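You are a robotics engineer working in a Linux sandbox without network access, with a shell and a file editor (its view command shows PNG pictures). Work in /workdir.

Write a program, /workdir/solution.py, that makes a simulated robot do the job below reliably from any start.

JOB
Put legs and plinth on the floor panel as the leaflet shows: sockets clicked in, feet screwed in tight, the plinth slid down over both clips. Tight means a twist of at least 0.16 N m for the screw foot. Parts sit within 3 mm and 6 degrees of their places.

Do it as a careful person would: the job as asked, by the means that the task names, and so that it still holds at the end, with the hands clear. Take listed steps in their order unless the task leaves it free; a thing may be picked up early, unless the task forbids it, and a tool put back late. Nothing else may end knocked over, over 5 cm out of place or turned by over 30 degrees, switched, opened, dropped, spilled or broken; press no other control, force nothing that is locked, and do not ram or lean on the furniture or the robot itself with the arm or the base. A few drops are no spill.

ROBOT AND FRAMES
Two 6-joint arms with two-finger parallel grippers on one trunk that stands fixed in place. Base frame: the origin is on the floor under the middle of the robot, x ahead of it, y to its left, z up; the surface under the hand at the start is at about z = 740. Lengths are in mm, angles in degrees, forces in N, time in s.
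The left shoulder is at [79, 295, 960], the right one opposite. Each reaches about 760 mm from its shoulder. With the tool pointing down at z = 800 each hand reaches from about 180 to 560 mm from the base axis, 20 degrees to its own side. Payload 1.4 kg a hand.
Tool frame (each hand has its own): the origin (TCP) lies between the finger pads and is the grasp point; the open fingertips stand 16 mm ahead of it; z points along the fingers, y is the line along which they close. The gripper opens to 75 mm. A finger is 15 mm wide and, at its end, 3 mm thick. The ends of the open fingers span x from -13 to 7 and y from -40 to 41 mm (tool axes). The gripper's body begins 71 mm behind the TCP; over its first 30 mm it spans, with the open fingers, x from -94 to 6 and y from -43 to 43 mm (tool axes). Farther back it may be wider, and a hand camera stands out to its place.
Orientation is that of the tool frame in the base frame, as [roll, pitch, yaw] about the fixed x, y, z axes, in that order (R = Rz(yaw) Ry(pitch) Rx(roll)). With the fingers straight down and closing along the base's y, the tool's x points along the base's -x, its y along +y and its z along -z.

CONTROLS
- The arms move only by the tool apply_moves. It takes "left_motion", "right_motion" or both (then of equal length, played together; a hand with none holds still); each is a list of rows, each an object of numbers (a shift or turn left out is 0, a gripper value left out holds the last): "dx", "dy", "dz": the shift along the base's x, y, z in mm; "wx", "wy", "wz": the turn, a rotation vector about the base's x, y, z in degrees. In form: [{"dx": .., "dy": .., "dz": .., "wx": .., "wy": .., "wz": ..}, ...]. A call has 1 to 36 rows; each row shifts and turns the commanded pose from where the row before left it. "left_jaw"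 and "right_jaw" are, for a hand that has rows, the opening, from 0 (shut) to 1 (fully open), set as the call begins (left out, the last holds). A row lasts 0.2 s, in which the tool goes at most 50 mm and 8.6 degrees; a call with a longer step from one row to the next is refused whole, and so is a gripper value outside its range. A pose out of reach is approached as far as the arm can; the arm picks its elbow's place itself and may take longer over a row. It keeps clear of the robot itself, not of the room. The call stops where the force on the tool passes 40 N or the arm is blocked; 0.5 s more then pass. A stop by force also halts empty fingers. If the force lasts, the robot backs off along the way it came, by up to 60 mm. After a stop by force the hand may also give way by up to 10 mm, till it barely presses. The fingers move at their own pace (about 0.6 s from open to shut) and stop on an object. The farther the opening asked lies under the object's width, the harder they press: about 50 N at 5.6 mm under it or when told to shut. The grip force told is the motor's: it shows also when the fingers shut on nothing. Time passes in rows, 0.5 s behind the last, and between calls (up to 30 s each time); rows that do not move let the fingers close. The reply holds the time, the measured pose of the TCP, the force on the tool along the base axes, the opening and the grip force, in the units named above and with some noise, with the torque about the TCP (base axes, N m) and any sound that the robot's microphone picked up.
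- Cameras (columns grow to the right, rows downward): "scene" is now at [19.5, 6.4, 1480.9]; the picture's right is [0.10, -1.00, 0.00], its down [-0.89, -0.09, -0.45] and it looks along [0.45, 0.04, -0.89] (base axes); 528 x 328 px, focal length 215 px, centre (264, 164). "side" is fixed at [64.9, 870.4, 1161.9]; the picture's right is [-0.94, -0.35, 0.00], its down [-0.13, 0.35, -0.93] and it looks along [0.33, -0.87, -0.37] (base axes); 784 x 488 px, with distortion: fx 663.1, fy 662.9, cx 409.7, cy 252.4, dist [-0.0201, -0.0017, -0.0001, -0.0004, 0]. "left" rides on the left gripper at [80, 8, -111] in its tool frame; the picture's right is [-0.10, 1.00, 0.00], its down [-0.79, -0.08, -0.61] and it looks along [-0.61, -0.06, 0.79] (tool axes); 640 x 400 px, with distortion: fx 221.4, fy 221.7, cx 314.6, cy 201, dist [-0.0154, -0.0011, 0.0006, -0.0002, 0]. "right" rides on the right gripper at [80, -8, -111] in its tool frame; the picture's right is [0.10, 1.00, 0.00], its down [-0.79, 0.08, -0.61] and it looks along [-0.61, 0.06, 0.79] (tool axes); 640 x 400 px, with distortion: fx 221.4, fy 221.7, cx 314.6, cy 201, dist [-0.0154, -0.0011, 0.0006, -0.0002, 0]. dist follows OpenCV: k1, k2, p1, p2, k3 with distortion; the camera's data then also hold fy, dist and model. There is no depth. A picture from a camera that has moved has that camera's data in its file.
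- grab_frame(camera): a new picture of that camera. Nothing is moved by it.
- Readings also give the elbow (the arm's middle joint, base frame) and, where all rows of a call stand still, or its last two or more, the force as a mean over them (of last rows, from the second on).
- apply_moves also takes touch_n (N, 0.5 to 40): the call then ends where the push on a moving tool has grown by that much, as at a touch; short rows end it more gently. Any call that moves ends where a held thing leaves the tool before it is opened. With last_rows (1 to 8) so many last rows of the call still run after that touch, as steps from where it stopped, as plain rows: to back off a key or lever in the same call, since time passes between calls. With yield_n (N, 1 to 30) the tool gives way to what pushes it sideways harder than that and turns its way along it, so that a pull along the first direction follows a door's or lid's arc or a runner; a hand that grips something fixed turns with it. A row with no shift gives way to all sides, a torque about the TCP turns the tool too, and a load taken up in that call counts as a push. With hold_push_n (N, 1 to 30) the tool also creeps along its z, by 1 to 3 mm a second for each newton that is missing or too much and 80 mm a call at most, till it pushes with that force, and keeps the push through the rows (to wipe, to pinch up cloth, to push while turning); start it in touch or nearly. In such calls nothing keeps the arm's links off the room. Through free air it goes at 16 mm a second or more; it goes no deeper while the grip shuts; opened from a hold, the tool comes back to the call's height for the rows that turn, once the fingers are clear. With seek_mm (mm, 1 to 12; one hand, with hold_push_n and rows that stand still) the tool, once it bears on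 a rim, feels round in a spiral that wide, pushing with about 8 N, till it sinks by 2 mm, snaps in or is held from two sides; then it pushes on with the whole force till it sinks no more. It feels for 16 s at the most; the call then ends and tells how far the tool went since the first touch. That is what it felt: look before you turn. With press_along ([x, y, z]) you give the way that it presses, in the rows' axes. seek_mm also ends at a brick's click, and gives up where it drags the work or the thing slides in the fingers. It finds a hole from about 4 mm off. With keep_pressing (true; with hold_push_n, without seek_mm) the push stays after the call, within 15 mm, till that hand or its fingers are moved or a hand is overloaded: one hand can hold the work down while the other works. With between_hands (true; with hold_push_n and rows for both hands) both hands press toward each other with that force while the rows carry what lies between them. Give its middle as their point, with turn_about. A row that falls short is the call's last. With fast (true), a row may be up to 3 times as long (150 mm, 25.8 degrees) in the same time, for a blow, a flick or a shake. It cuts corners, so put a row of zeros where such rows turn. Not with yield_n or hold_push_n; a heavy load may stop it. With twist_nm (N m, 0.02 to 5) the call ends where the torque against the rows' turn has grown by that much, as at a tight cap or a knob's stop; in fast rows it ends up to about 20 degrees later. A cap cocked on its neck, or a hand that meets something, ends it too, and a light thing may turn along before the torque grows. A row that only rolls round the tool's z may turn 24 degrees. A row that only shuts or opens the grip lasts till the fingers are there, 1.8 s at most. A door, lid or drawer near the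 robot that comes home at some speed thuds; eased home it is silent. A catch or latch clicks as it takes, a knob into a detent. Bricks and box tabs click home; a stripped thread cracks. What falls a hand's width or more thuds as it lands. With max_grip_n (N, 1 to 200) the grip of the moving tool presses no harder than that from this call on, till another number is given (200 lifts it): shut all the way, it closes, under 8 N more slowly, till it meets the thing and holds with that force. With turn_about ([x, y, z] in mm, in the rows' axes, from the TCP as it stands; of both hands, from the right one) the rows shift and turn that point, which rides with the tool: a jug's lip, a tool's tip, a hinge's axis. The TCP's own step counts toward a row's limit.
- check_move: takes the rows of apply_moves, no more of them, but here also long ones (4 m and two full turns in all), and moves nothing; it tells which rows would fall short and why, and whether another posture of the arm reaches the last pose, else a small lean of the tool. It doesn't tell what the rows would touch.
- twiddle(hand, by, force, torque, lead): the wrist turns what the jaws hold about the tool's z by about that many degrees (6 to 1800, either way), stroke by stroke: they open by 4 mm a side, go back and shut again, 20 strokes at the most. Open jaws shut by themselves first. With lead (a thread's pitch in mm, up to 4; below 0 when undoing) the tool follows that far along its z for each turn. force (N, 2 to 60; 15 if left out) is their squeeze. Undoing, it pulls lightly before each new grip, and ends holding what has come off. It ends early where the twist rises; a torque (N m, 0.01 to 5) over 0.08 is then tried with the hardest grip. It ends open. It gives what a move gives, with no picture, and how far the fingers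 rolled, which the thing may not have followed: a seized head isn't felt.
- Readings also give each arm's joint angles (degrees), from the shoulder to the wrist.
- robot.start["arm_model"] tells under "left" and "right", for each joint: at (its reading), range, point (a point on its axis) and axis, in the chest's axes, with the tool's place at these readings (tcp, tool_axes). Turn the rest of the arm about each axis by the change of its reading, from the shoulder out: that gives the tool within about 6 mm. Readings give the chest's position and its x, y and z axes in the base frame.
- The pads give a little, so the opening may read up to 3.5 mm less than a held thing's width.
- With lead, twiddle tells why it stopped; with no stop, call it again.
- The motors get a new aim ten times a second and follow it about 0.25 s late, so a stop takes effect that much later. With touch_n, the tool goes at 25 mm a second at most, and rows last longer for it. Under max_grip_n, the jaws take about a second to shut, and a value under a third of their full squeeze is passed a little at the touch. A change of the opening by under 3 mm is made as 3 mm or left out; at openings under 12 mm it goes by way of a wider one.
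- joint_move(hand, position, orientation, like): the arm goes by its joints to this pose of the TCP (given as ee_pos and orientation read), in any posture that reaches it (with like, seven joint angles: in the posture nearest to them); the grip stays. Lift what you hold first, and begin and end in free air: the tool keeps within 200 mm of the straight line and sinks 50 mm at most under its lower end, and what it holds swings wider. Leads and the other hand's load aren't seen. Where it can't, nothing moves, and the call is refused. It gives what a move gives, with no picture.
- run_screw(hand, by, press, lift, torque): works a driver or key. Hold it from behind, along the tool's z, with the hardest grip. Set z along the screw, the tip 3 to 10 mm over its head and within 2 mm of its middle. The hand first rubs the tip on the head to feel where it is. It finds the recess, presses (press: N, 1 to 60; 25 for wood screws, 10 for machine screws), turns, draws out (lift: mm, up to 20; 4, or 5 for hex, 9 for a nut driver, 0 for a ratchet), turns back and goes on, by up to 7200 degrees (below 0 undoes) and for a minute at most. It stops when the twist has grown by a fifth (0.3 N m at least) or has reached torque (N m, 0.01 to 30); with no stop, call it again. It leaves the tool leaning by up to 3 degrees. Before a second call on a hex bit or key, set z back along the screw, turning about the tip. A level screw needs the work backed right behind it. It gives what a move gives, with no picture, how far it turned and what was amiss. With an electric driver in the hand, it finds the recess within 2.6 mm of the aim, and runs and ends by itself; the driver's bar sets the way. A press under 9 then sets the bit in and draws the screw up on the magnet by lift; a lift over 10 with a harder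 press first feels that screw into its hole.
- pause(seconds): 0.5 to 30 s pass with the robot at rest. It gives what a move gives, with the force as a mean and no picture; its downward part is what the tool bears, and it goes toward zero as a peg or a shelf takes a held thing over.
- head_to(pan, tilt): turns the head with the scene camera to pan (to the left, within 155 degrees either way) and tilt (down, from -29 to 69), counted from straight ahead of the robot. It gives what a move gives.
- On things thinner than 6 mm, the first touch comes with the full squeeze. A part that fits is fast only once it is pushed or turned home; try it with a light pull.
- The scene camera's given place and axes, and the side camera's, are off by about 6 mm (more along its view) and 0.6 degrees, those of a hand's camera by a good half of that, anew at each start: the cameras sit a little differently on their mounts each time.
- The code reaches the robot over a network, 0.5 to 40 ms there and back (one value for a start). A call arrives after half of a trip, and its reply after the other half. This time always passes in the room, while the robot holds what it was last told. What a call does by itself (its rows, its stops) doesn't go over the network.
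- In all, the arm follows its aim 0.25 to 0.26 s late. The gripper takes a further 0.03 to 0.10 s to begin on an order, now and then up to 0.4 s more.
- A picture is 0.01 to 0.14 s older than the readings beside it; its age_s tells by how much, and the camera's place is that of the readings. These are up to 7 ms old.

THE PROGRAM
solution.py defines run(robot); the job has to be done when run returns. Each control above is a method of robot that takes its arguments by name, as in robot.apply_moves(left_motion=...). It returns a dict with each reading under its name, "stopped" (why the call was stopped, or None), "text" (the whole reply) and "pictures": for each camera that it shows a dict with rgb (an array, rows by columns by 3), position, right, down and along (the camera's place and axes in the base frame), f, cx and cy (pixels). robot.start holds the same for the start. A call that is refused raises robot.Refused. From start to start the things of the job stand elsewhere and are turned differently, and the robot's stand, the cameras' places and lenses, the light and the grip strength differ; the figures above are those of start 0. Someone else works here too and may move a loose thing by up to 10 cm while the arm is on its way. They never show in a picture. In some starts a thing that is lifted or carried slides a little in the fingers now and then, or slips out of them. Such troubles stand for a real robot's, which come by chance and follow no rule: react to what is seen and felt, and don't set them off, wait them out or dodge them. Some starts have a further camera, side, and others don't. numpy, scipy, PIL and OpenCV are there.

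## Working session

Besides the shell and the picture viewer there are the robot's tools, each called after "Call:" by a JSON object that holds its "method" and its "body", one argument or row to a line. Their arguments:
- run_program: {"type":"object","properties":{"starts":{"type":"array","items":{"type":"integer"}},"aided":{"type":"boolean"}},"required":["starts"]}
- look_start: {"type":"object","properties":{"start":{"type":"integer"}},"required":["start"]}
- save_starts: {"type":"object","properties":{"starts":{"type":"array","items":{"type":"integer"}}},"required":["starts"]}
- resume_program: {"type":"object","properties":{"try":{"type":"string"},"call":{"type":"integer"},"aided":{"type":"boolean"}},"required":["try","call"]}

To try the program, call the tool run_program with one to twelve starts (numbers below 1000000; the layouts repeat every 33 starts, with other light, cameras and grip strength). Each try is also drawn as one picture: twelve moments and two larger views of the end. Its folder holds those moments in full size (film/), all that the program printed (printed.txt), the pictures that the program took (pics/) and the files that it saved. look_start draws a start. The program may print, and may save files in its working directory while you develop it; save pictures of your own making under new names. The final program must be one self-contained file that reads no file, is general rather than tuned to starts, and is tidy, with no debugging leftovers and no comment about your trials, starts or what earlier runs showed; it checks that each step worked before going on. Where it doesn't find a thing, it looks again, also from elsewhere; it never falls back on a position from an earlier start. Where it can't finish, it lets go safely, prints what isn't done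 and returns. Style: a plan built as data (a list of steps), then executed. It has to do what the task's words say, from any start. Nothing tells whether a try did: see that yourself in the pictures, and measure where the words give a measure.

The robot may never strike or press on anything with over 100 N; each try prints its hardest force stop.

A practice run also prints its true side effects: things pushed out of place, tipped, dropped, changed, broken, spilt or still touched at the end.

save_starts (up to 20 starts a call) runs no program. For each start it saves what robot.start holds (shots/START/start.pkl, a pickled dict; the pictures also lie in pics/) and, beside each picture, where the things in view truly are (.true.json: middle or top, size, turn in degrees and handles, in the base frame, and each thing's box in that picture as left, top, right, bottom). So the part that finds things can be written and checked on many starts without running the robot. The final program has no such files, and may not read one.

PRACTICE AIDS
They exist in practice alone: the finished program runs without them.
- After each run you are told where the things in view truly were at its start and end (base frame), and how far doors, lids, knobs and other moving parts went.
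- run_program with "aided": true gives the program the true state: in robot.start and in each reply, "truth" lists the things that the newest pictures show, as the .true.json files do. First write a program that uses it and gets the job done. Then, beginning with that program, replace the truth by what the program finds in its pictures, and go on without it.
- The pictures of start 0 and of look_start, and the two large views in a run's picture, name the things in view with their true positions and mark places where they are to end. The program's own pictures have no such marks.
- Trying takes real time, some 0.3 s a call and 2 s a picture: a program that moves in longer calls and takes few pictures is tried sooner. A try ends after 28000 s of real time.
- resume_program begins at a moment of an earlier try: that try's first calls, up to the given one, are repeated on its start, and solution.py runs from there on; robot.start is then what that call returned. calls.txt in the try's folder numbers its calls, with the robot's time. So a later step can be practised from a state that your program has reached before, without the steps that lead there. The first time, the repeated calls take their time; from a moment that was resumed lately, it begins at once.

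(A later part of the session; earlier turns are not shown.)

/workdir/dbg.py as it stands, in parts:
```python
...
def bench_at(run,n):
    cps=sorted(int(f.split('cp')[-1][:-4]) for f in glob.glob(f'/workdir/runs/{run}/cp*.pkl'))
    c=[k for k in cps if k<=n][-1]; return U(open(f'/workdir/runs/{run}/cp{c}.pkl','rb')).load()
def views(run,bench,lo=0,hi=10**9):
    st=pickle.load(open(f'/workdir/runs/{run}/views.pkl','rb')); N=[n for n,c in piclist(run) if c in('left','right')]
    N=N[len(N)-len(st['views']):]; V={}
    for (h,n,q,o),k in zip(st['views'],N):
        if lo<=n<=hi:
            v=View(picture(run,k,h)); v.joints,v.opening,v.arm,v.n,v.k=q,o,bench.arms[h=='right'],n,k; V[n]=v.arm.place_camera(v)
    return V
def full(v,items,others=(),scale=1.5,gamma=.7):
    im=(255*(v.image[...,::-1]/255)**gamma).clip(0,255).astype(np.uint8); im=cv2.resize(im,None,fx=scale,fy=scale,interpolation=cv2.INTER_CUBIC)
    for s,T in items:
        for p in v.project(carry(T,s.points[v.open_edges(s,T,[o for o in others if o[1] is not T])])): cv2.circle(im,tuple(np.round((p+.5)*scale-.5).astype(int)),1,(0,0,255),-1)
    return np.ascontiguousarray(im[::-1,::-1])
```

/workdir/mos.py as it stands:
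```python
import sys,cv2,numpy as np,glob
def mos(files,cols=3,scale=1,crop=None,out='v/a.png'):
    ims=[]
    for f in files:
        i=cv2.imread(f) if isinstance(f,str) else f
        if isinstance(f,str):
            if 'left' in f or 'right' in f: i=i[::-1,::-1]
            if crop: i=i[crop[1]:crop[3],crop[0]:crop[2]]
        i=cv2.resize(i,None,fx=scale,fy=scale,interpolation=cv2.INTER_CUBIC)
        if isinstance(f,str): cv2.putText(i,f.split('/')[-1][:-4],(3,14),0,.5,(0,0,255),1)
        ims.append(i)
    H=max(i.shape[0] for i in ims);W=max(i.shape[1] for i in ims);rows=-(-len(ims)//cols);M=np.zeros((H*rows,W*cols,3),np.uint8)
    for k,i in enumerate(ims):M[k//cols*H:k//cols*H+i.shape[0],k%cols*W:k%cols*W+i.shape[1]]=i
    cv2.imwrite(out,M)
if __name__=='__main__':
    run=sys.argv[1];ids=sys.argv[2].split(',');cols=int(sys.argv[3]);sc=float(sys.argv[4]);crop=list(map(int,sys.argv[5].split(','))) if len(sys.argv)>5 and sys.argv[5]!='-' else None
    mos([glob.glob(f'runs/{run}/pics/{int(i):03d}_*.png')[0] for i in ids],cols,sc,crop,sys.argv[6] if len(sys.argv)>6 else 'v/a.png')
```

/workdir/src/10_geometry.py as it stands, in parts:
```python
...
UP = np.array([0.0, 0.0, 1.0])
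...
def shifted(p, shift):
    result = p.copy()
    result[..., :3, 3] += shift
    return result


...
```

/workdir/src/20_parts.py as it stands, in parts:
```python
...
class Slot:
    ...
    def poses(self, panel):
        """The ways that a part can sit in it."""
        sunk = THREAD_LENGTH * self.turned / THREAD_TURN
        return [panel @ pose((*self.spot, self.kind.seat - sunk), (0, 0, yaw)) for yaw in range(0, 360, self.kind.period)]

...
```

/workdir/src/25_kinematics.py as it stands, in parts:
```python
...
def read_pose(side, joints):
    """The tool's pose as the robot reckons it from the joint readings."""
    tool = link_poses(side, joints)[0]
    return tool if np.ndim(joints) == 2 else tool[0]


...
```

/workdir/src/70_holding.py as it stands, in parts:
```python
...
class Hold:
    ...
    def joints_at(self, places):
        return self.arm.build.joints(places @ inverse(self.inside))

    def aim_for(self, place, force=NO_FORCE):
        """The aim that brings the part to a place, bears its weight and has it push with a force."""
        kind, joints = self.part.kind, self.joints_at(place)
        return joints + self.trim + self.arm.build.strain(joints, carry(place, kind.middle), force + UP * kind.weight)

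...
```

```bash
cd /workdir && cat harness.py lg.sh lq.sh dbg.py dev.py; ls runs | tail -12; ls runs/037_start9
```

```text
import os, pickle, threading, time, traceback, sys, io
np.set_printoptions(precision=1, suppress=True, linewidth=200)
def watchdog(sec):
    t = threading.Timer(sec, lambda: os._exit(3)); t.daemon = True; t.start()
LOGF = []
def log(*a):
    if not LOGF: LOGF.append(open('log.txt', 'w'))
    print(*a, file=LOGF[0], flush=True)
class Spy:
    """counts calls; keeps truth"""
    def __init__(s, r): s.r = r; s.start = r.start; s.Refused = r.Refused; s.n = 0; s.pic = 0; s.t = 0; s.truth = list(r.start.get('truth') or []); s.calls = open('trace.txt', 'w')
    def __getattr__(s, k):
        f = getattr(s.r, k)
        def g(**a):
            try: d = f(**a)
            except s.Refused as e: s.n += 1; log('REFUSED', k, e); raise
            s.n += 1; s.t = d.get('time', s.t)
            if d.get('truth'): s.truth = d['truth']
            h = 'left' if 'left_motion' in a else 'right'
            if k == 'apply_moves':
                print(s.n, s.t, h[0], len(a[h + '_motion']), {x: round(y, 2) for x, y in a.items() if 'motion' not in x} or '', d[h + '_ee_pos'], 'F', d[h + '_force'], 'T', d[h + '_torque'], 'o', d[h + '_opening'], d.get('heard') or '', d['stopped'] or '', file=s.calls, flush=True)
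            if d.get('stopped') or d.get('heard'): log(f'   !! #{s.n}', d.get('stopped'), d.get('heard'))
            if 'out of reach' in d.get('text', ''): log(f'   !! #{s.n}', [l for l in d['text'].split('\n') if 'reach' in l][0][:300])
            return d
        return g
G = globals(); SPY = []; DEPTH = [0]; VIEWS = []
NAMED = ['SOCKETS', 'TUBES', 'CLIPS', 'FEET', 'PLINTHS', 'BUMP']
CLASSES = ['Bench', 'Arm', 'Build', 'Part', 'Slot', 'Hold']
class P(pickle.Pickler):
    def persistent_id(s, o):
        if isinstance(o, Spy): return 'robot'
        if isinstance(o, (Kind, Shape)): return [n for n in NAMED if G[n] is o][0]
        if isinstance(o, type) and o.__name__ in CLASSES: return o.__name__
class U(pickle.Unpickler):
    def persistent_load(s, n): return SPY[0] if n == 'robot' else G[n]
def checkpoint(bench):
    for a in bench.arms: a.reply = {k: v for k, v in a.reply.items() if k != 'pictures'}
    P(open(f'cp{SPY[0].n}.pkl', 'wb')).dump(bench)
def brief(x):
    if isinstance(x, np.ndarray) and x.shape == (4, 4): return f'<{x[:3, 3].round(1)} y{heading(x[:, 0]):.0f} t{tilt_of(x):.0f}>'
    if isinstance(x, Part): return f'{x.kind.name}{brief(x.place)}'
    if isinstance(x, (Slot, Arm)): return x.name
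    if isinstance(x, Move):
        if x.scoop: return f'Scoop({x.cost:.1f} {x.arm.name} swing {x.scoop.swing} edge {x.scoop.edge.round()} {turn_of(x.scoop.grasp @ DOWN).round()})'
        return f'Move({x.cost:.1f} {x.arm.name} w{x.width:.0f} at goal {turn_of(x.goal @ x.grasp @ DOWN).round()} {brief(x.goal)} {"last" if x.last else "rest"})'
    if isinstance(x, Fit): return f'Fit({x.support:.2f} n{x.seen:.0f})'
    if isinstance(x, Stroke): return f'Stroke({x.arm.name} {x.pitch} {x.first} {x.last})'
    if isinstance(x, (tuple, list)): return ' '.join(map(brief, x[:3])) if len(x) < 4 else ''
    if isinstance(x, (bool, np.bool_)) or x is None: return str(x)
    if isinstance(x, (float, int)): return f'{x:.1f}'
    return ''
def truth_near(kind, place):
    c = [t for t in SPY[0].truth if t['name'].endswith(kind.name)]
    if not c: return ''
    m = carry(place, kind.middle); t = min(c, key=lambda t: np.linalg.norm(np.array(t['centre']) - m))
    return f'TRUE d{(m - t["centre"]).round()} y{t["yaw"]:.0f} t{t["tilt"]}'
def trace(owner, name, post=None, pre=False):
    f = owner[name] if isinstance(owner, dict) else getattr(owner, name)
    def g(*a, **k):
        ind = ' ' * DEPTH[0]; t = time.time()
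        if pre: log(f'{ind}{name}(', *filter(None, map(brief, a)), f') #{SPY[0].n}'); DEPTH[0] += 1
        try: r = f(*a, **k)
        finally: DEPTH[0] -= pre
        if post: log(f'{ind}{name} #{SPY[0].n}', post(r, *a), *([f'({time.time() - t:.0f}s)'] if time.time() - t > 6 else []))
        return r
    if isinstance(owner, dict): owner[name] = g
    else: setattr(owner, name, g)
FITS = []
_locate = locate
def locate(shape, guess, *a, **k):
    f = _locate(shape, guess, *a, **k); FITS.append((shape, f, step_to(guess, f.place))); return f
def fits():
    s = ' '.join(f'{"" if sh in [k.shape for k in KINDS] else "P"}{f.support:.2f}/{f.seen:.0f}{d.round().astype(int)}'.replace('  ', ' ').replace('[ ', '[') for sh, f, d in FITS[-4:]); FITS.clear(); return s
_look = Arm.look
def look(arm):
    v = _look(arm); VIEWS.append((arm.name, SPY[0].n, v.joints, v.opening)); return v
Arm.look = look
def state(h, seat): return f'e{step_to(seat, h.place).round(1)} F{h.arm.force}'
for n in ('put_in', 'hang_plinth', 'tighten', 'draw_panel_near', 'put_aside', 'free_hands', 'set_down', 'scoop_up'): trace(G, n, pre=True)
trace(G, 'choose_part', lambda r, *a: brief(r[:2]))
trace(G, 'choose_stroke', lambda r, *a: brief(r))
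trace(G, 'take', lambda h, b, p, m: f'o{h.arm.opening} e{step_to(p.place @ m.grasp, h.arm.tool).round(1)} tool {turn_of(h.arm.tool @ DOWN).round()}')
trace(G, 'plan_scoop', lambda r, *a: brief(r))
trace(G, 'lift_off', lambda r, h, *a: fits() + ' ' + truth_near(h.part.kind, h.place))
trace(G, 'work_down', lambda r, h, seat, *a: f'{r} ' + state(h, seat))
trace(G, 'click_in', lambda r, h, slot, seat: f'{r}')
trace(Hold, 'stir', lambda r, h, place, f, sw: f'{np.linalg.norm(sw[0]):.0f} ' + state(h, place))
trace(Hold, 'sight', lambda seat, h, *a: fits() + ' ' + state(h, seat))
trace(Stroke, 'spin', lambda r, s, foot, sink: f'o{s.arm.opening} F{s.arm.force} T{s.arm.torque[2]:.2f}')
trace(Stroke, 'pull', lambda r, s, foot: f'{r} yaw {s.yaw:.0f} F{s.arm.force} T{s.arm.torque[2]:.2f}')
trace(Bench, 'confirm', lambda r, b, p, *a: f'{r} {brief(p)} {fits()} ' + truth_near(p.kind, p.place))
trace(Bench, 'sits', lambda r, b, s, v, panel, l: f'{r} {s.name} {fits()} ' + truth_near(s.kind, s.nearest(panel, s.part.place)))
trace(Bench, 'plan_move', lambda r, b, p, *a: brief(r))
trace(Bench, 'calibrate', lambda r, b: brief(b.panel))
trace(Bench, 'survey', lambda r, b: f'panel {brief(b.panel)} missing {[(k.name, n) for k, n in b.missing().items()]}' + ''.join('\n      ' + brief(p) for p in b.loose))
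_Step = Step
def Step(name, done, do):
    def do2():
        log(f'== {name} #{SPY[0].n} t={SPY[0].t} real={time.time() - T0:.0f}'); checkpoint(BENCH[0])
        if any(name.startswith(s) for s in STOP_AT) or time.time() - T0 > LIMIT or BENCH[0].setbacks >= MAXSET: raise KeyboardInterrupt
        try: do()
        except Setback as e: log('SETBACK', e); raise
        except Exception: log('CRASH', traceback.format_exc()); raise
    return _Step(name, done, do2)
_Bench = Bench; BENCH = []; T0 = time.time(); RESUME = None; STOP_AT = (); LIMIT = 4200; MAXSET = 8
_run = run
def run(robot):
    watchdog(9000); SPY.append(Spy(robot)); spy = SPY[0]
    def make(_):
        if RESUME:
            G['Bench'] = _Bench; BENCH.append(U(open(f'/workdir/runs/{RESUME[0]}/cp{RESUME[1]}.pkl', 'rb')).load()); spy.n = RESUME[1]
        else: G['Bench'] = _Bench; BENCH.append(_Bench(spy))
        return BENCH[0]
    G['Bench'] = make
    try: _run(spy)
    except KeyboardInterrupt: pass
    except Exception: log(traceback.format_exc()); print('CRASH', traceback.format_exc()[-300:])
    log(f'END #{spy.n} t={spy.t} real={time.time() - T0:.0f}')
    pickle.dump(dict(views=VIEWS, errors=[a.build.errors for a in BENCH[0].arms], mounts=[a.build.stated_mount for a in BENCH[0].arms], white=[a.white for a in BENCH[0].arms]), open('views.pkl', 'wb'))
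#!/bin/bash
# lg.sh START [RUN]
d=$(ls -d /workdir/runs/${2:-*}_start$1 | tail -1); sed 's/\([^ ]\)  */\1 /g; s/\[ /[/g; s/ \]/]/g; s/-0\. /0 /g; s/\. / /g; s/\.\]/]/g' $d/log.txt
#!/bin/bash
# lq.sh START RUN FROMCALL TOCALL : compact log without survey confirms
./lg.sh $1 $2 | python3 -c "
import sys,re
a,b=int(sys.argv[1]),int(sys.argv[2]); n=0; sv=False
for l in sys.stdin:
    m=re.search(r'#(\d+)',l)
    if m: n=int(m.group(1))
    if l.startswith('=='): sv='find the panel' in l
    if a<=n<=b and not re.match(r' [a-z]+<',l) and not (sv and l.startswith('confirm') and 'True' in l[:20]) and not (l.startswith('sits') and 'True' in l[:18]):
        l=re.sub(r'( P?\d\.\d\d/\d+\[[^\]]*\])+',lambda m:' '+' '.join(x.split('[')[0] for x in m.group(0).replace('] ',']|').strip().split('|')[:4]),l.rstrip())
        print(l[:190])
" $3 $4
import sys,os,glob,pickle,json
sys.path.insert(0,'/workdir')
import dev
from dev import *
import types
sys.modules.setdefault('solution',S)
class U(pickle.Unpickler):
    def persistent_load(s,n): return None if n=='robot' else getattr(S,n)
    def find_class(s,m,n): return getattr(S,n) if hasattr(S,n) and not m.startswith('numpy') else super().find_class(m,n)
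def rundir(start,run='*'): return sorted(glob.glob(f'/workdir/runs/{run}_start{start}'))[-1].split('/')[-1]
def bench_at(run,n):
    cps=sorted(int(f.split('cp')[-1][:-4]) for f in glob.glob(f'/workdir/runs/{run}/cp*.pkl'))
    c=[k for k in cps if k<=n][-1]; return U(open(f'/workdir/runs/{run}/cp{c}.pkl','rb')).load()
def views(run,bench,lo=0,hi=10**9):
    st=pickle.load(open(f'/workdir/runs/{run}/views.pkl','rb')); N=[n for n,c in piclist(run) if c in('left','right')]
    N=N[len(N)-len(st['views']):]; V={}
    for (h,n,q,o),k in zip(st['views'],N):
        if lo<=n<=hi:
            v=View(picture(run,k,h)); v.joints,v.opening,v.arm,v.n,v.k=q,o,bench.arms[h=='right'],n,k; V[n]=v.arm.place_camera(v)
    return V
def full(v,items,others=(),scale=1.5,gamma=.7):
    im=(255*(v.image[...,::-1]/255)**gamma).clip(0,255).astype(np.uint8); im=cv2.resize(im,None,fx=scale,fy=scale,interpolation=cv2.INTER_CUBIC)
    for s,T in items:
        for p in v.project(carry(T,s.points[v.open_edges(s,T,[o for o in others if o[1] is not T])])): cv2.circle(im,tuple(np.round((p+.5)*scale-.5).astype(int)),1,(0,0,255),-1)
    return np.ascontiguousarray(im[::-1,::-1])
import glob,pickle,sys,json,time,warnings
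def load(upto='99'):
    g={'__name__':'sol'};import types;m=types.ModuleType('sol');sys.modules['sol']=m
    for f in sorted(glob.glob('/workdir/src/*.py')):
        if f.split('/')[-1][:2]<=upto: exec(compile(open(f).read(),f,'exec'),m.__dict__)
    return m
S=load();globals().update({k:v for k,v in S.__dict__.items() if not k.startswith('__')})
import numpy as np,cv2
np.set_printoptions(precision=2,suppress=True,linewidth=170)
from mos import mos
def draw(v,items,scale=3,pad=25,others=(),gamma=.7,size=None):
    uv=np.concatenate([v.project(carry(T,s.points[v.open_edges(s,T,others)])) for s,T in items])
    if len(uv)==0: return np.zeros((50,50,3),np.uint8)
    a=np.maximum(uv.min(0)-pad,0).astype(int);b=(uv.max(0)+pad).astype(int)
    im=(255*(v.image[a[1]:b[1],a[0]:b[0],::-1]/255)**gamma).clip(0,255).astype(np.uint8)
    if size: scale=size/max(im.shape[:2])
    im=cv2.resize(im,None,fx=scale,fy=scale,interpolation=cv2.INTER_CUBIC)
    for p in ((uv-a+.5)*scale-.5): cv2.circle(im,(int(round(p[0])),int(round(p[1]))),1 if scale>2 else 0,(0,0,255),-1)
    return np.ascontiguousarray(im[::-1,::-1]) if v.image.shape[1]==640 else im
def picture(run,n,cam):
    d=json.load(open(f'/workdir/runs/{run}/pics/{n:03d}_{cam}.json'));d['rgb']=cv2.imread(f'/workdir/runs/{run}/pics/{n:03d}_{cam}.png')[...,::-1];return d
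def load_run(run):
    import tr
    st=pickle.load(open(f'/workdir/runs/{run}/state.pkl','rb'))
    arms=[Arm.__new__(Arm),Arm.__new__(Arm)]
    for k,(a,n,s) in enumerate(zip(arms,('left','right'),(1,-1))):
        a.name,a.side=n,s;a.build=Build(s,st['mounts'][k],np.resize(np.r_[np.split(st['values'][:-3],2)[k],0,0,0,0],21))
    V=[]
    N=[n for n,c in piclist(run) if c in('left','right')]
    if len(N)>len(st['views']): N=N[-len(st['views']):] if st['views'] else []
    for (h,_,q,o),n in zip(st['views'],N):
        v=View(picture(run,n,h));v.joints,v.opening,v.arm,v.n=q,o,arms[h=='right'],n;V.append(v.arm.place_camera(v))
    return arms,st,V
def piclist(run): return sorted((int(f.split('/')[-1].split('_')[0]),f.split('_')[-1][:-4]) for f in glob.glob(f'/workdir/runs/{run}/pics/*.png') if '/000_' not in f)
def more_views(run,arms,opening=75):
    V=[]
    for n,c in piclist(run):
        if c in('left','right'):
            a=arms[c=='right'];v=View(picture(run,n,c));v.joints=read_joints(a.side,v.stated@inverse(a.build.stated_mount));v.opening,v.arm,v.n=opening,a,n;V.append(a.place_camera(v))
    return V
def near(V,p,d=330): return [v for v in V if np.linalg.norm(v.camera[:3,3]-p)<d and v.inside(v.project(np.array(p,float))) and not v.hidden(np.array([p],float))[0]]
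035_start20
035_start9
036_start10
036_start11
036_start20
037_start10
037_start11
037_start13
037_start17
037_start20
037_start7
037_start9
calls.txt
cp0.pkl
cp117.pkl
cp156.pkl
cp189.pkl
cp241.pkl
cp260.pkl
cp295.pkl
cp327.pkl
cp350.pkl
cp378.pkl
cp403.pkl
cp433.pkl
cp444.pkl
cp489.pkl
cp527.pkl
cp565.pkl
cp624.pkl
cp647.pkl
cp65.pkl
cp706.pkl
cp756.pkl
cp794.pkl
cp836.pkl
cp94.pkl
film
film.png
log.txt
pics
printed.txt
solution.py
trace.txt
views.pkl
```

```bash
cd /workdir && ./lq.sh 9 037 400 720
```

```text
 sits #403 True tube 4 P0.62/441 0.76/110 TRUE d[4 -3 -0] y30 t0
== put in clip 1 #403 t=783.8 real=1168
put_in( clip 1 ) #403
 plan_move #403 Move(19.4 right w58 at goal [43 -43 82] <[505.8 148.9 784] y-91 t0> last)
 plan_move #403 None
 plan_move #403 Move(19.4 right w58 at goal [43 -43 82] <[505.8 148.9 784] y-91 t0> last)
 plan_move #403 None
 plan_scoop #403 Scoop(33.1 right swing -50 edge [21 4 0] [0 0 -80])
 choose_part #403 clip<[671 -259.7 748] y164 t21> Move(19.4 right w58 at goal [43 -43 82] <[505.8 148.9 784] y-91 t0> last)
 confirm #406 True clip<[674 -257.8 744.3] y163 t17> 0.63/134 0.65/133 0.52/111 0.51/112 TRUE d[4 1 -1] y-17 t17
 take #412 o56.7 e[-0.5 -0.7 -1.1 -0.1 0 0.1] tool [-10 -38 -13] (6s)
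 lift_off #414 0.41/136 0.67/148 0.63/85 0.91/55 TRUE d[5 -1 -1] y-17 t17
 plan_move #414 Move(8.7 right w58 at goal [42 -43 83] <[505.8 148.9 784] y-91 t0> last)
 sight #416 0.73/128 0.83/115 P0.51/424 P0.51/424 e[2.1 -4.6 94.9 1.1 -0.7 -1] F[0.3 0.8 0.2]
 sight #418 0.59/68 0.79/55 P0.52/444 P0.52/444 e[2.3 -1.9 82.1 0.4 -1.3 0.2] F[-1 -1.2 -1.4]
 sight #422 0.66/136 0.64/68 0.85/116 P0.59/444 e[-0.3 1.4 60.4 -0.3 0.9 0] F[0.7 0.6 2]
 work_down #426 True e[-0.7 1.4 0.7 0 0.2 0.3] F[-0.6 -0.8 2.1] (25s)
 sight #427 0.55/38 0.81/25 0.81/24 P0.57/368 e[0.5 1.1 0.5 0.8 -0.2 0.2] F[-0.6 -0.8 2.1]
 sits #433 True clip 1 0.46/75 0.46/74 0.41/42 0.52/32 TRUE d[6 -4 -2] y91 t0
== put in clip 2 #433 t=839.9 real=1256
put_in( clip 2 ) #433
 plan_move #433 None
 plan_move #433 None
 plan_scoop #433 Scoop(33.1 right swing -50 edge [21 4 0] [0 0 -80])
 choose_part #433 clip<[760.5 -163.4 740.6] y-172 t5> Scoop(33.1 right swing -50 edge [21 4 0] [0 0 -80])
 confirm #435 True clip<[762.9 -166.5 738.4] y-174 t1> 0.70/147 0.71/146 0.59/135 0.61/131 TRUE d[4 -4 -2] y6 t0
 scoop_up( clip<[762.9 -166.5 738.4] y-174 t1> Scoop(33.1 right swing -50 edge [21 4 0] [0 0 -80]) ) #435
SETBACK the clip has slipped from the fingers
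== find the panel and the parts #444 t=861.7 real=1273
free_hands( ) #444
confirm #489 False clip<[760.7 -166.5 783.7] y-180 t49> 0.17/315 0.17/320 0.18/315 TRUE d[-32 20 40] y54 t0
survey #489 panel <[424.6 47.1 758] y-91 t0> missing []
      foot<[414 -147.3 749.9] y-169 t2>
      foot<[507.3 -174.5 750.2] y-159 t1>
      foot<[498.4 -287.9 750.3] y102 t2>
      foot<[588.7 -244.8 748.4] y93 t1>
      plinth<[513.4 -352 749.6] y180 t0>
      clip<[782.2 -193.1 740.7] y-126 t7> (79s)
== put in clip 2 #489 t=945.9 real=1357
put_in( clip 2 ) #489
 plan_move #489 None
 plan_move #489 None
 plan_scoop #489 None
SETBACK no way was found to bring a clip to its place
== find the panel and the parts #489 t=945.9 real=1357
free_hands( ) #489
survey #527 panel <[424.3 47.1 758] y-90 t0> missing []
      foot<[415.4 -146.9 748.5] y-169 t2>
      foot<[507.5 -174 749.5] y-158 t1>
      foot<[499.4 -289 749.2] y102 t2>
      foot<[587.6 -245.7 748.6] y93 t1>
      plinth<[513.9 -351.7 748.9] y180 t0>
      clip<[783.9 -193 740.7] y-126 t4> (83s)
== put in clip 2 #527 t=1033.5 real=1441
put_in( clip 2 ) #527
 plan_move #527 None
 plan_move #527 None
 plan_scoop #527 None
SETBACK no way was found to bring a clip to its place
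== find the panel and the parts #527 t=1033.5 real=1441
free_hands( ) #527
survey #565 panel <[423.6 47.5 758] y-90 t0> missing []
      foot<[415.4 -146.8 749.5] y-169 t2>
      foot<[506.4 -174.5 750.4] y-157 t2>
      foot<[499.8 -289.6 748.8] y102 t2>
      foot<[588.3 -246 748.5] y94 t0>
      plinth<[512.8 -352 749.2] y180 t0>
      clip<[783.6 -193.6 740.7] y-126 t3> (80s)
== put in clip 2 #565 t=1117.8 real=1521
put_in( clip 2 ) #565
 plan_move #565 None
 plan_move #565 None
 plan_scoop #565 Scoop(35.7 right swing -50 edge [11 -18 0] [0 0 30])
 choose_part #565 clip<[783.6 -193.6 740.7] y-126 t3> Scoop(35.7 right swing -50 edge [11 -18 0] [0 0 30])
 confirm #568 True clip<[786.3 -192.6 738.5] y-127 t0> 0.79/125 0.81/123 0.56/143 0.59/144 TRUE d[4 -1 -1] y54 t0
 scoop_up( clip<[786.3 -192.6 738.5] y-127 t0> Scoop(35.7 right swing -50 edge [11 -18 0] [0 0 30]) ) #568
 lift_off #580 0.07/153 0.71/148 0.74/103 0.79/96 TRUE d[3 -3 -1] y63 t52
 plan_move #580 Move(20.4 right w6 at goal [-2 -1 -27] <[331.7 44.3 758] y-60 t0> rest)
 set_down( <[331.7 44.3 758] y-60 t0> ) #580
  confirm #591 True clip<[328.4 43.3 756.9] y-60 t0> 0.73/152 0.74/152 0.70/133 0.60/156 TRUE d[5 0 -1] y121 t0
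 plan_move #591 Move(12.2 right w42 at goal [-24 9 138] <[502.7 -58.1 784] y-90 t0> last)
 confirm #594 True clip<[328.1 41.8 757.2] y-60 t1> 0.74/135 0.75/132 0.57/141 0.57/140 TRUE d[5 -1 -1] y121 t0
 take #600 o40.2 e[0.3 0.4 -0.1 0.1 -0.2 0] tool [-29 2 168] (7s)
 lift_off #602 0.30/163 0.61/178 0.59/137 0.62/128 TRUE d[4 0 -1] y121 t0
 plan_move #602 Move(6.0 right w42 at goal [-26 10 137] <[502.7 -58.1 784] y-90 t0> last)
 sight #604 0.61/183 0.60/140 0.63/132 P0.69/318 e[-3.6 -0.1 91.5 -1.5 -2.6 -0.2] F[-1.2 -1.3 -0.3]
 sight #606 0.61/177 0.60/140 0.63/132 P0.66/330 e[-0.8 0.7 81.2 -0.2 -0.7 0.3] F[-0.6 -1.5 0]
 sight #610 0.69/183 0.69/140 0.72/133 P0.68/354 e[1 0.1 66.6 0.2 0.2 0.1] F[1.2 1 2.8]
 stir #614 5 e[-4.6 0.3 -12.5 0.4 1.8 -0.1] F[-1 -0.6 0.1] (14s)
 stir #615 5 e[-4.1 0.9 -10.7 0.7 1.5 -0.1] F[-0.6 -1.4 0.3] (12s)
 stir #616 5 e[-1.7 0 -0.3 0.2 0.3 -0.2] F[-2.4 -0.9 3] (13s)
 work_down #616 True e[-1.7 0 -1.3 0.2 0.3 -0.2] F[-2.4 -0.9 3] (60s)
 sight #617 0.56/100 0.46/52 0.54/43 P0.69/413 e[0.6 -0.4 -0.1 -0.2 0.3 0.9] F[-2.4 -0.9 3]
 sits #624 True clip 2 0.61/97 0.61/96 0.68/57 0.72/56 TRUE d[4 0 1] y91 t0
== put in the plinth #624 t=1243.6 real=1708
hang_plinth( the plinth ) #624
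 plan_move #624 Move(13.4 right w16 at goal [35 -35 84] <[544.4 47.2 758] y-91 t0> last)
 plan_move #624 Move(13.4 right w16 at goal [35 -35 84] <[544.4 47.2 758] y-91 t0> last)
 choose_part #624 plinth<[512.8 -352 749.2] y180 t0> Move(13.4 right w16 at goal [35 -35 84] <[544.4 47.2 758] y-91 t0> last)
 confirm #626 True plinth<[514.3 -349.3 749.2] y180 t2> 0.79/133 0.66/178 0.71/156 0.68/177 TRUE d[4 -1 0] y0 t0
 take #631 o15.9 e[1 -1.7 0.3 -0.2 -0.2 -0.1] tool [1 -46 -1]
 lift_off #633 0.49/84 0.45/88 0.45/92 0.45/96 TRUE d[4 -1 2] y0 t2
 plan_move #633 Move(6.8 right w16 at goal [35 -36 84] <[544.4 47.2 758] y-91 t0> last)
 sight #637 0.70/155 0.30/165 0.29/165 P0.63/765 e[-12 -10.9 38.3 -0.1 4.5 -0.4] F[0.6 -1.2 -1]
 sight #642 0.69/150 0.30/159 0.27/158 P0.60/752 e[-3.8 -2.2 34.5 0.6 3.7 0.3] F[-2.2 -2.9 17.5]
   !! #647 stopped in row 8 (right hand): the arm was blocked; the commanded pose is now the measured one None
SETBACK the right arm was stopped: stopped in row 8 (right hand): the arm was blocked; the commanded pose is now the measured one
== find the panel and the parts #647 t=1284.6 real=1821
free_hands( ) #647
 plan_move #651 Move(2.3 right w16 at goal [0 -45 -0] <[414.3 49.7 758] y179 t0> last)
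 set_down( <[414.3 49.7 758] y179 t0> ) #651
  confirm #662 True plinth<[414.5 50.9 755.6] y179 t0> 0.77/142 0.56/177 0.73/151 0.57/178 TRUE d[3 1 -2] y0 t0
sits #702 False clip 1 0.28/143 0.36/139 0.28/209 TRUE d[-114 -15 32] y34 t90
sits #702 False tube 1 0.14/178 TRUE d[184 -3 -1] y-150 t0
confirm #702 False clip<[505.3 151.8 784] y-90 t0> 0.32/253 0.40/184 0.32/251 0.30/254 TRUE d[-114 -15 32] y34 t90
confirm #702 False tube<[505.3 151.8 764] y-90 t0> 0.13/340 0.13/340 TRUE d[184 -3 -1] y-150 t0
survey #706 panel <[424.5 47.4 758] y-90 t0> missing [('clip', 1)]
      foot<[416 -145.7 748.4] y-167 t2>
      foot<[508.3 -173.9 748.7] y-156 t1>
      foot<[499.7 -286.7 749] y101 t4>
      foot<[589.2 -244.4 747.4] y93 t1>
      plinth<[414.6 50.5 757.6] y179 t0>
      tube<[297.4 106.6 746.4] y-4 t95> (130s)
== put in tube 1 #706 t=1426.6 real=2051
put_in( tube 1 ) #706
 plan_move #706 None
 plan_move #706 None
 plan_scoop #706 None
SETBACK no way was found to bring a tube to its place
== find the panel and the parts #706 t=1426.6 real=2053
free_hands( ) #706
```

```bash
cd /workdir && sed 's/  */ /g' runs/037_start9/trace.txt | awk '($1>=435 && $1<=446) || ($1>=631 && $1<=652)'; python3 - <<'E'
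from dbg import *
run='037_start9'
b=bench_at(run,640); V=views(run,b,632,650)
print(V.keys())
L=[full(v,[],scale=1.2) for n,v in V.items()]
mos(L,2)
E
```

```text
436 847.8 r 6 [727.5, -176.8, 809.6] F [-1.5, -0.3, -0.1] T [0.01, 0.02, 0.01] o 26.5 
437 849.9 r 8 [727.9, -176.1, 777.2] F [-1.4, -0.6, 1.4] T [-0.01, 0.03, 0.02] o 26.5 
438 850.7 r 1 [728.8, -174.9, 771.5] F [-1.2, -0.7, 1.3] T [-0.04, 0.03, 0.03] o 26.5 
439 853.0 r 9 [729.3, -175.5, 758.8] F [-2.5, 0.3, 1.6] T [0.01, 0.01, -0.03] o 26.5 
440 855.1 r 8 {'right_jaw': 0.35} [742.8, -171.0, 759.2] F [-1.3, -0.9, 0.5] T [0.0, -0.01, 0.0] o 26.5 
441 856.7 r 5 {'right_jaw': 0.27} [742.5, -171.3, 757.1] F [-0.1, 0.7, 1.9] T [-0.02, 0.02, -0.02] o 20.5 
442 858.6 r 6 {'right_jaw': 0.19} [741.0, -172.5, 754.6] F [0.9, -0.1, 1.0] T [0.0, 0.01, -0.05] o 14.3 
443 859.6 r 1 {'max_grip_n': 200, 'right_jaw': 0.0} [738.1, -172.5, 751.3] F [1.3, 0.1, 0.2] T [-0.01, -0.02, 0.0] o 0.0 
444 861.7 r 8 [737.4, -173.3, 786.0] F [1.4, -0.1, -0.9] T [0.0, 0.03, 0.0] o 0.0 
445 862.5 r 1 [736.0, -173.6, 783.8] F [0.2, 0.4, 0.2] T [0.01, 0.03, 0.0] o 0.0 
446 863.2 r 1 [734.7, -173.3, 782.4] F [2.2, 0.2, -1.1] T [-0.01, 0.05, 0.0] o 0.0 
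631 1256.2 r 1 {'max_grip_n': 200, 'right_jaw': 0.0} [472.9, -359.6, 824.4] F [-1.2, 0.6, 1.4] T [-0.03, 0.06, -0.02] o 15.9 
632 1258.4 r 8 [468.2, -358.7, 853.8] F [0.3, -0.6, -4.2] T [0.02, 0.12, -0.02] o 15.9 
634 1263.5 r 20 [540.3, -3.4, 878.5] F [-1.1, -1.0, -0.9] T [0.17, -0.09, -0.18] o 15.9 
635 1268.6 l 20 {'left_jaw': 1.0} [254.9, 43.2, 913.8] F [0.2, 0.0, 1.0] T [0.0, -0.01, -0.01] o 74.8 
637 1269.3 r 1 [539.5, -1.8, 879.0] F [0.6, -1.2, -1.0] T [0.18, -0.03, -0.11] o 15.9 
638 1273.1 r 11 [545.6, 5.3, 876.0] F [-2.0, -0.7, 2.7] T [-0.25, 0.05, 0.0] o 15.9 
639 1274.1 r 2 [544.9, 4.9, 872.4] F [-2.4, -3.2, 13.5] T [-0.29, 0.07, -0.05] o 15.9 
640 1274.9 r 1 [545.2, 5.0, 870.3] F [-1.4, -4.1, 19.7] T [-0.27, 0.15, 0.01] o 15.9 
642 1275.7 r 1 [545.2, 5.4, 870.1] F [-2.2, -2.9, 17.5] T [-0.3, 0.2, 0.04] o 15.9 
643 1278.5 r 7 [543.2, 7.9, 868.8] F [-0.6, -5.4, 20.9] T [0.09, 0.09, -0.03] o 15.9 
644 1279.3 r 1 [543.9, 9.4, 868.4] F [-2.3, -4.8, 19.7] T [0.4, 0.19, -0.14] o 15.9 
645 1280.0 r 1 [545.2, 16.2, 855.2] F [-3.5, -4.1, 18.5] T [0.5, 0.2, 0.05] o 15.7 
646 1282.0 r 7 [541.6, 17.3, 854.3] F [-0.5, -3.9, 20.5] T [0.14, 0.07, -0.19] o 15.9 
647 1284.6 r 8 [544.5, 20.6, 860.9] F [-0.3, -0.3, 4.0] T [-0.26, 0.02, -0.07] o 15.9 stopped in row 8 (right hand): the arm was blocked; the commanded pose is now the measured one
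648 1285.3 r 1 [544.6, 20.6, 860.9] F [0.1, -1.0, 6.4] T [-0.36, 0.07, -0.03] o 15.9 
649 1286.1 r 1 [544.5, 20.6, 860.9] F [1.0, -0.2, 4.0] T [-0.35, 0.05, -0.02] o 15.9 
650 1288.0 r 7 [541.1, -3.7, 872.1] F [2.8, 1.7, -3.6] T [-0.04, -0.07, 0.07] o 15.9 
651 1292.6 l 20 {'left_jaw': 1.0} [267.6, 434.8, 959.3] F [0.7, 0.1, 0.4] T [0.0, 0.02, 0.01] o 74.8 
652 1298.4 r 26 [371.8, 39.2, 856.6] F [1.1, 0.4, -2.8] T [-0.04, 0.13, 0.01] o 15.9 
dict_keys([633, 636, 641])
```

View /workdir/v/a.png

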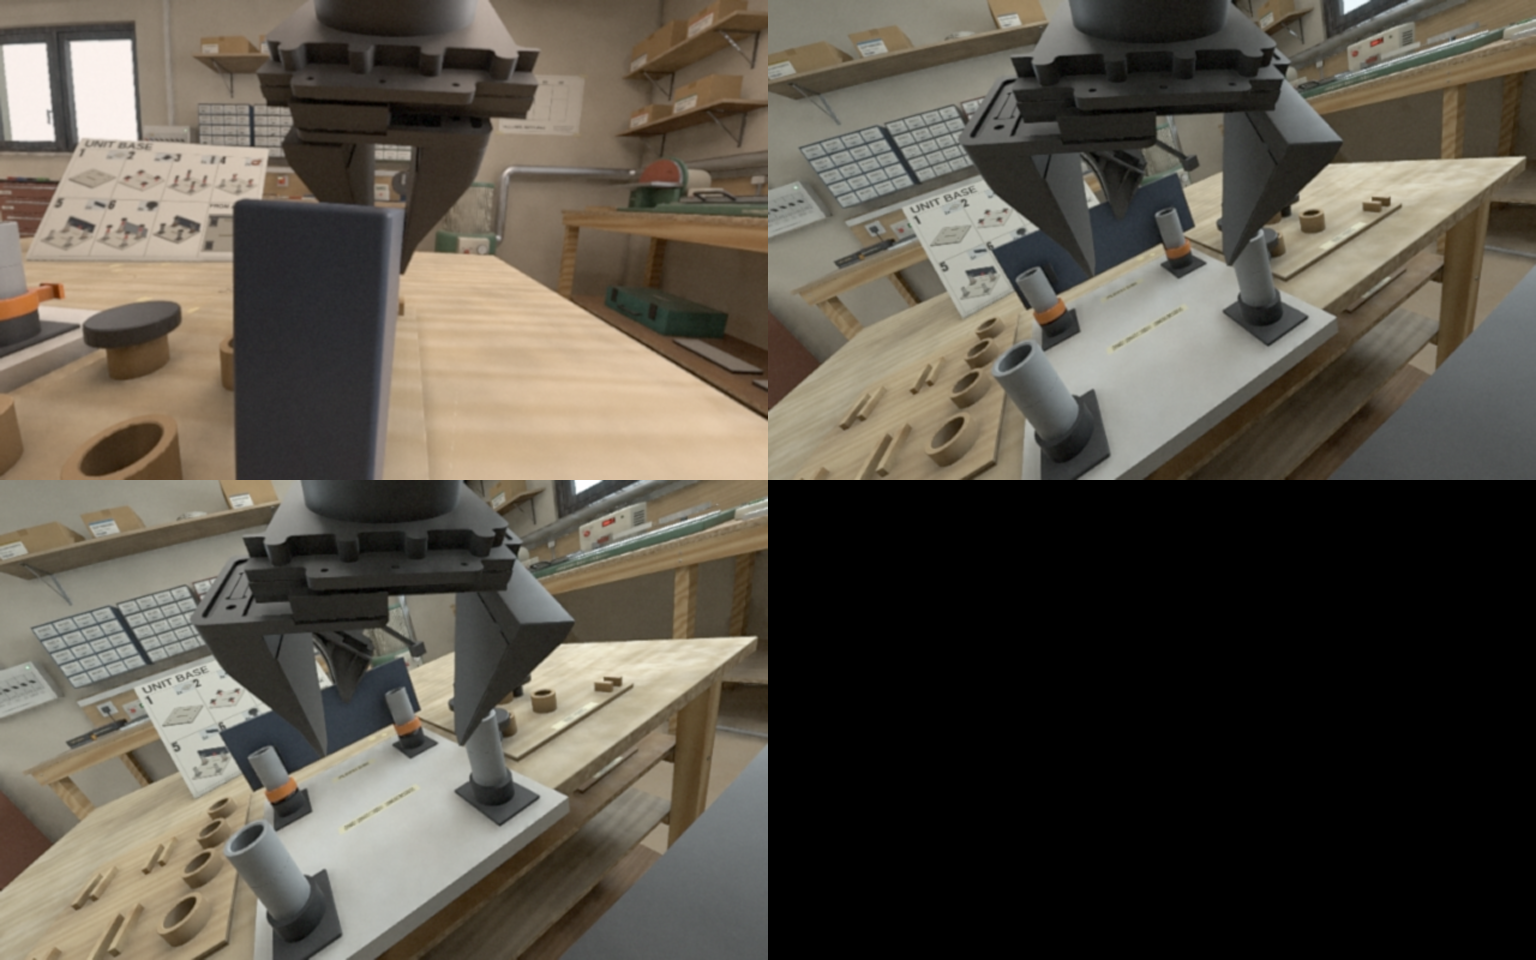

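```bash
cd /workdir && grep -n "^63[3-9]\|^64[0-7]" runs/037_start9/calls.txt | cut -c1-400; python3 - <<'E'
from dbg import *
run='037_start9'
b=bench_at(run,647); V=views(run,b,632,650)
h=b.hold; a=h.arm
print('joints',a.joints,'aim',a.aim); print('inside',h.inside)
print('place',h.place); print('panel',b.panel)
seat=b.plinth_slot.poses(b.panel)[0]
for d in [(14,50),(14,27),(4,27),(0,0)]:
    p=shifted(seat,UP*d[1]+seat[:3,1]*d[0]); print(d,h.joints_at(p),h.aim_for(p), read_pose(-1,h.aim_for(p))[:3,3])
E
```

```text
633:633 1258.4 s grab_frame
634:634 1263.5 s apply_moves
635:635 1268.6 s apply_moves
636:636 1268.6 s grab_frame
637:637 1269.3 s apply_moves
638:638 1273.1 s apply_moves
639:639 1274.1 s apply_moves
640:640 1274.9 s apply_moves
641:641 1274.9 s grab_frame
642:642 1275.7 s apply_moves
643:643 1278.5 s apply_moves
644:644 1279.3 s apply_moves
645:645 1280.0 s apply_moves
646:646 1282.0 s apply_moves
647:647 1284.6 s apply_moves
joints [ 24.92  61.67  45.24  48.5   46.88 -57.35] aim [ 24.92  61.67  45.24  48.5   46.88 -57.35]
inside [[ 0.7   0.   -0.71 27.15]
 [ 0.01 -1.    0.01  3.31]
 [-0.71 -0.01 -0.7  76.59]
 [ 0.    0.    0.    1.  ]]
place [[  0.01   1.    -0.05 545.56]
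 [ -1.     0.01  -0.03  59.33]
 [ -0.03   0.05   1.   785.74]
 [  0.     0.     0.     1.  ]]
panel [[ -0.01   1.     0.   424.28]
 [ -1.    -0.01  -0.    46.06]
 [ -0.     0.     1.   758.  ]
 [  0.     0.     0.     1.  ]]
(14, 50) [ 23.29  74.44  11.07  73.56  47.15 -58.09] [ 25.33  83.03  14.13  76.72  56.53 -59.62] [518.25 -16.7  786.4 ]
(14, 27) [ 23.32  73.94  19.93  65.16  47.16 -58.06] [ 25.35  82.53  22.99  68.46  56.53 -59.49] [518.83 -16.18 751.95]
(4, 27) [ 23.75  65.63  36.51  56.55  47.31 -57.53] [ 25.78  74.23  39.56  59.83  56.7  -58.96] [507.52 -17.48 753.04]
(0, 0) [ 23.95  64.29  45.28  48.95  47.39 -57.27] [ 25.98  72.91  48.33  52.22  56.78 -58.71] [498.45 -19.96 727.04]
```

```bash
cd /workdir && ./lg.sh 10 037 | grep -n "SETBACK\|^== \|!!" | cut -c1-170 | head -70
```

```text
1:== find the panel and the parts #0 t=0 real=0
20:== put in socket 4 #61 t=113.9 real=224
36:   !! #83 None snap
40:== draw the panel within reach #91 t=190.5 real=314
45:== find the panel and the parts #115 t=220.1 real=362
77:== put in socket 2 #153 t=290.6 real=447
93:   !! #176 left hand out of reach, approached as far as the arm can: row 1 (row 1: the arm would meet the robot's body; short by 6.0 mm and 1.0 degrees)
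96:SETBACK socket 2 didn't click in
97:== find the panel and the parts #179 t=361.2 real=527
99:   !! #185 left hand out of reach, approached as far as the arm can: row 2 (row 2: the arm would meet the robot's body; short by 4.0 mm and 0.0 degrees)
100:SETBACK the left arm was stopped: out of reach
101:== find the panel and the parts #185 t=366.9 real=535
133:== put in socket 2 #224 t=439.8 real=631
139:   !! #236 None snap
143:== put in socket 3 #244 t=492.7 real=676
190:   !! #319 None snap
194:== put in socket 1 #327 t=655.9 real=927
215:   !! #366 None snap
219:== put in tube 1 #374 t=735.2 real=1034
235:== put in tube 2 #397 t=774.5 real=1092
251:== put in tube 3 #421 t=810.9 real=1148
266:== put in tube 4 #443 t=846.2 real=1208
280:== put in clip 1 #466 t=883.4 real=1273
302:== put in clip 2 #498 t=954.2 real=1405
327:== put in the plinth #550 t=1050.6 real=1558
341:== put in foot 1 #585 t=1109.7 real=1722
357:== screw foot 1 tight #608 t=1148.2 real=1795
376:== put in foot 2 #654 t=1260.6 real=2087
391:== screw foot 2 tight #677 t=1295.0 real=2154
404:== put in foot 3 #713 t=1387.8 real=2388
440:SETBACK foot 3 didn't find its way in
441:== find the panel and the parts #766 t=1509.8 real=2751
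445:   !! #774 stopped in row 2 (left hand): the arm was blocked; the commanded pose is now the measured one None
446:SETBACK the left arm was stopped: stopped in row 2 (left hand): the arm was blocked; the commanded pose is now the measured one
447:== find the panel and the parts #774 t=1523.1 real=2792
451:   !! #782 stopped in row 2 (left hand): the arm was blocked; the commanded pose is now the measured one None
452:SETBACK the left arm was stopped: stopped in row 2 (left hand): the arm was blocked; the commanded pose is now the measured one
453:== find the panel and the parts #782 t=1536.0 real=2837
457:   !! #789 stopped in row 2 (left hand): the arm was blocked; the commanded pose is now the measured one None
458:SETBACK the left arm was stopped: stopped in row 2 (left hand): the arm was blocked; the commanded pose is now the measured one
459:== find the panel and the parts #789 t=1548.0 real=2875
463:   !! #796 stopped in row 2 (left hand): the arm was blocked; the commanded pose is now the measured one None
464:SETBACK the left arm was stopped: stopped in row 2 (left hand): the arm was blocked; the commanded pose is now the measured one
465:== find the panel and the parts #796 t=1559.9 real=2913
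469:   !! #803 stopped in row 2 (left hand): the arm was blocked; the commanded pose is now the measured one None
470:SETBACK the left arm was stopped: stopped in row 2 (left hand): the arm was blocked; the commanded pose is now the measured one
471:== find the panel and the parts #803 t=1572.0 real=2951
```

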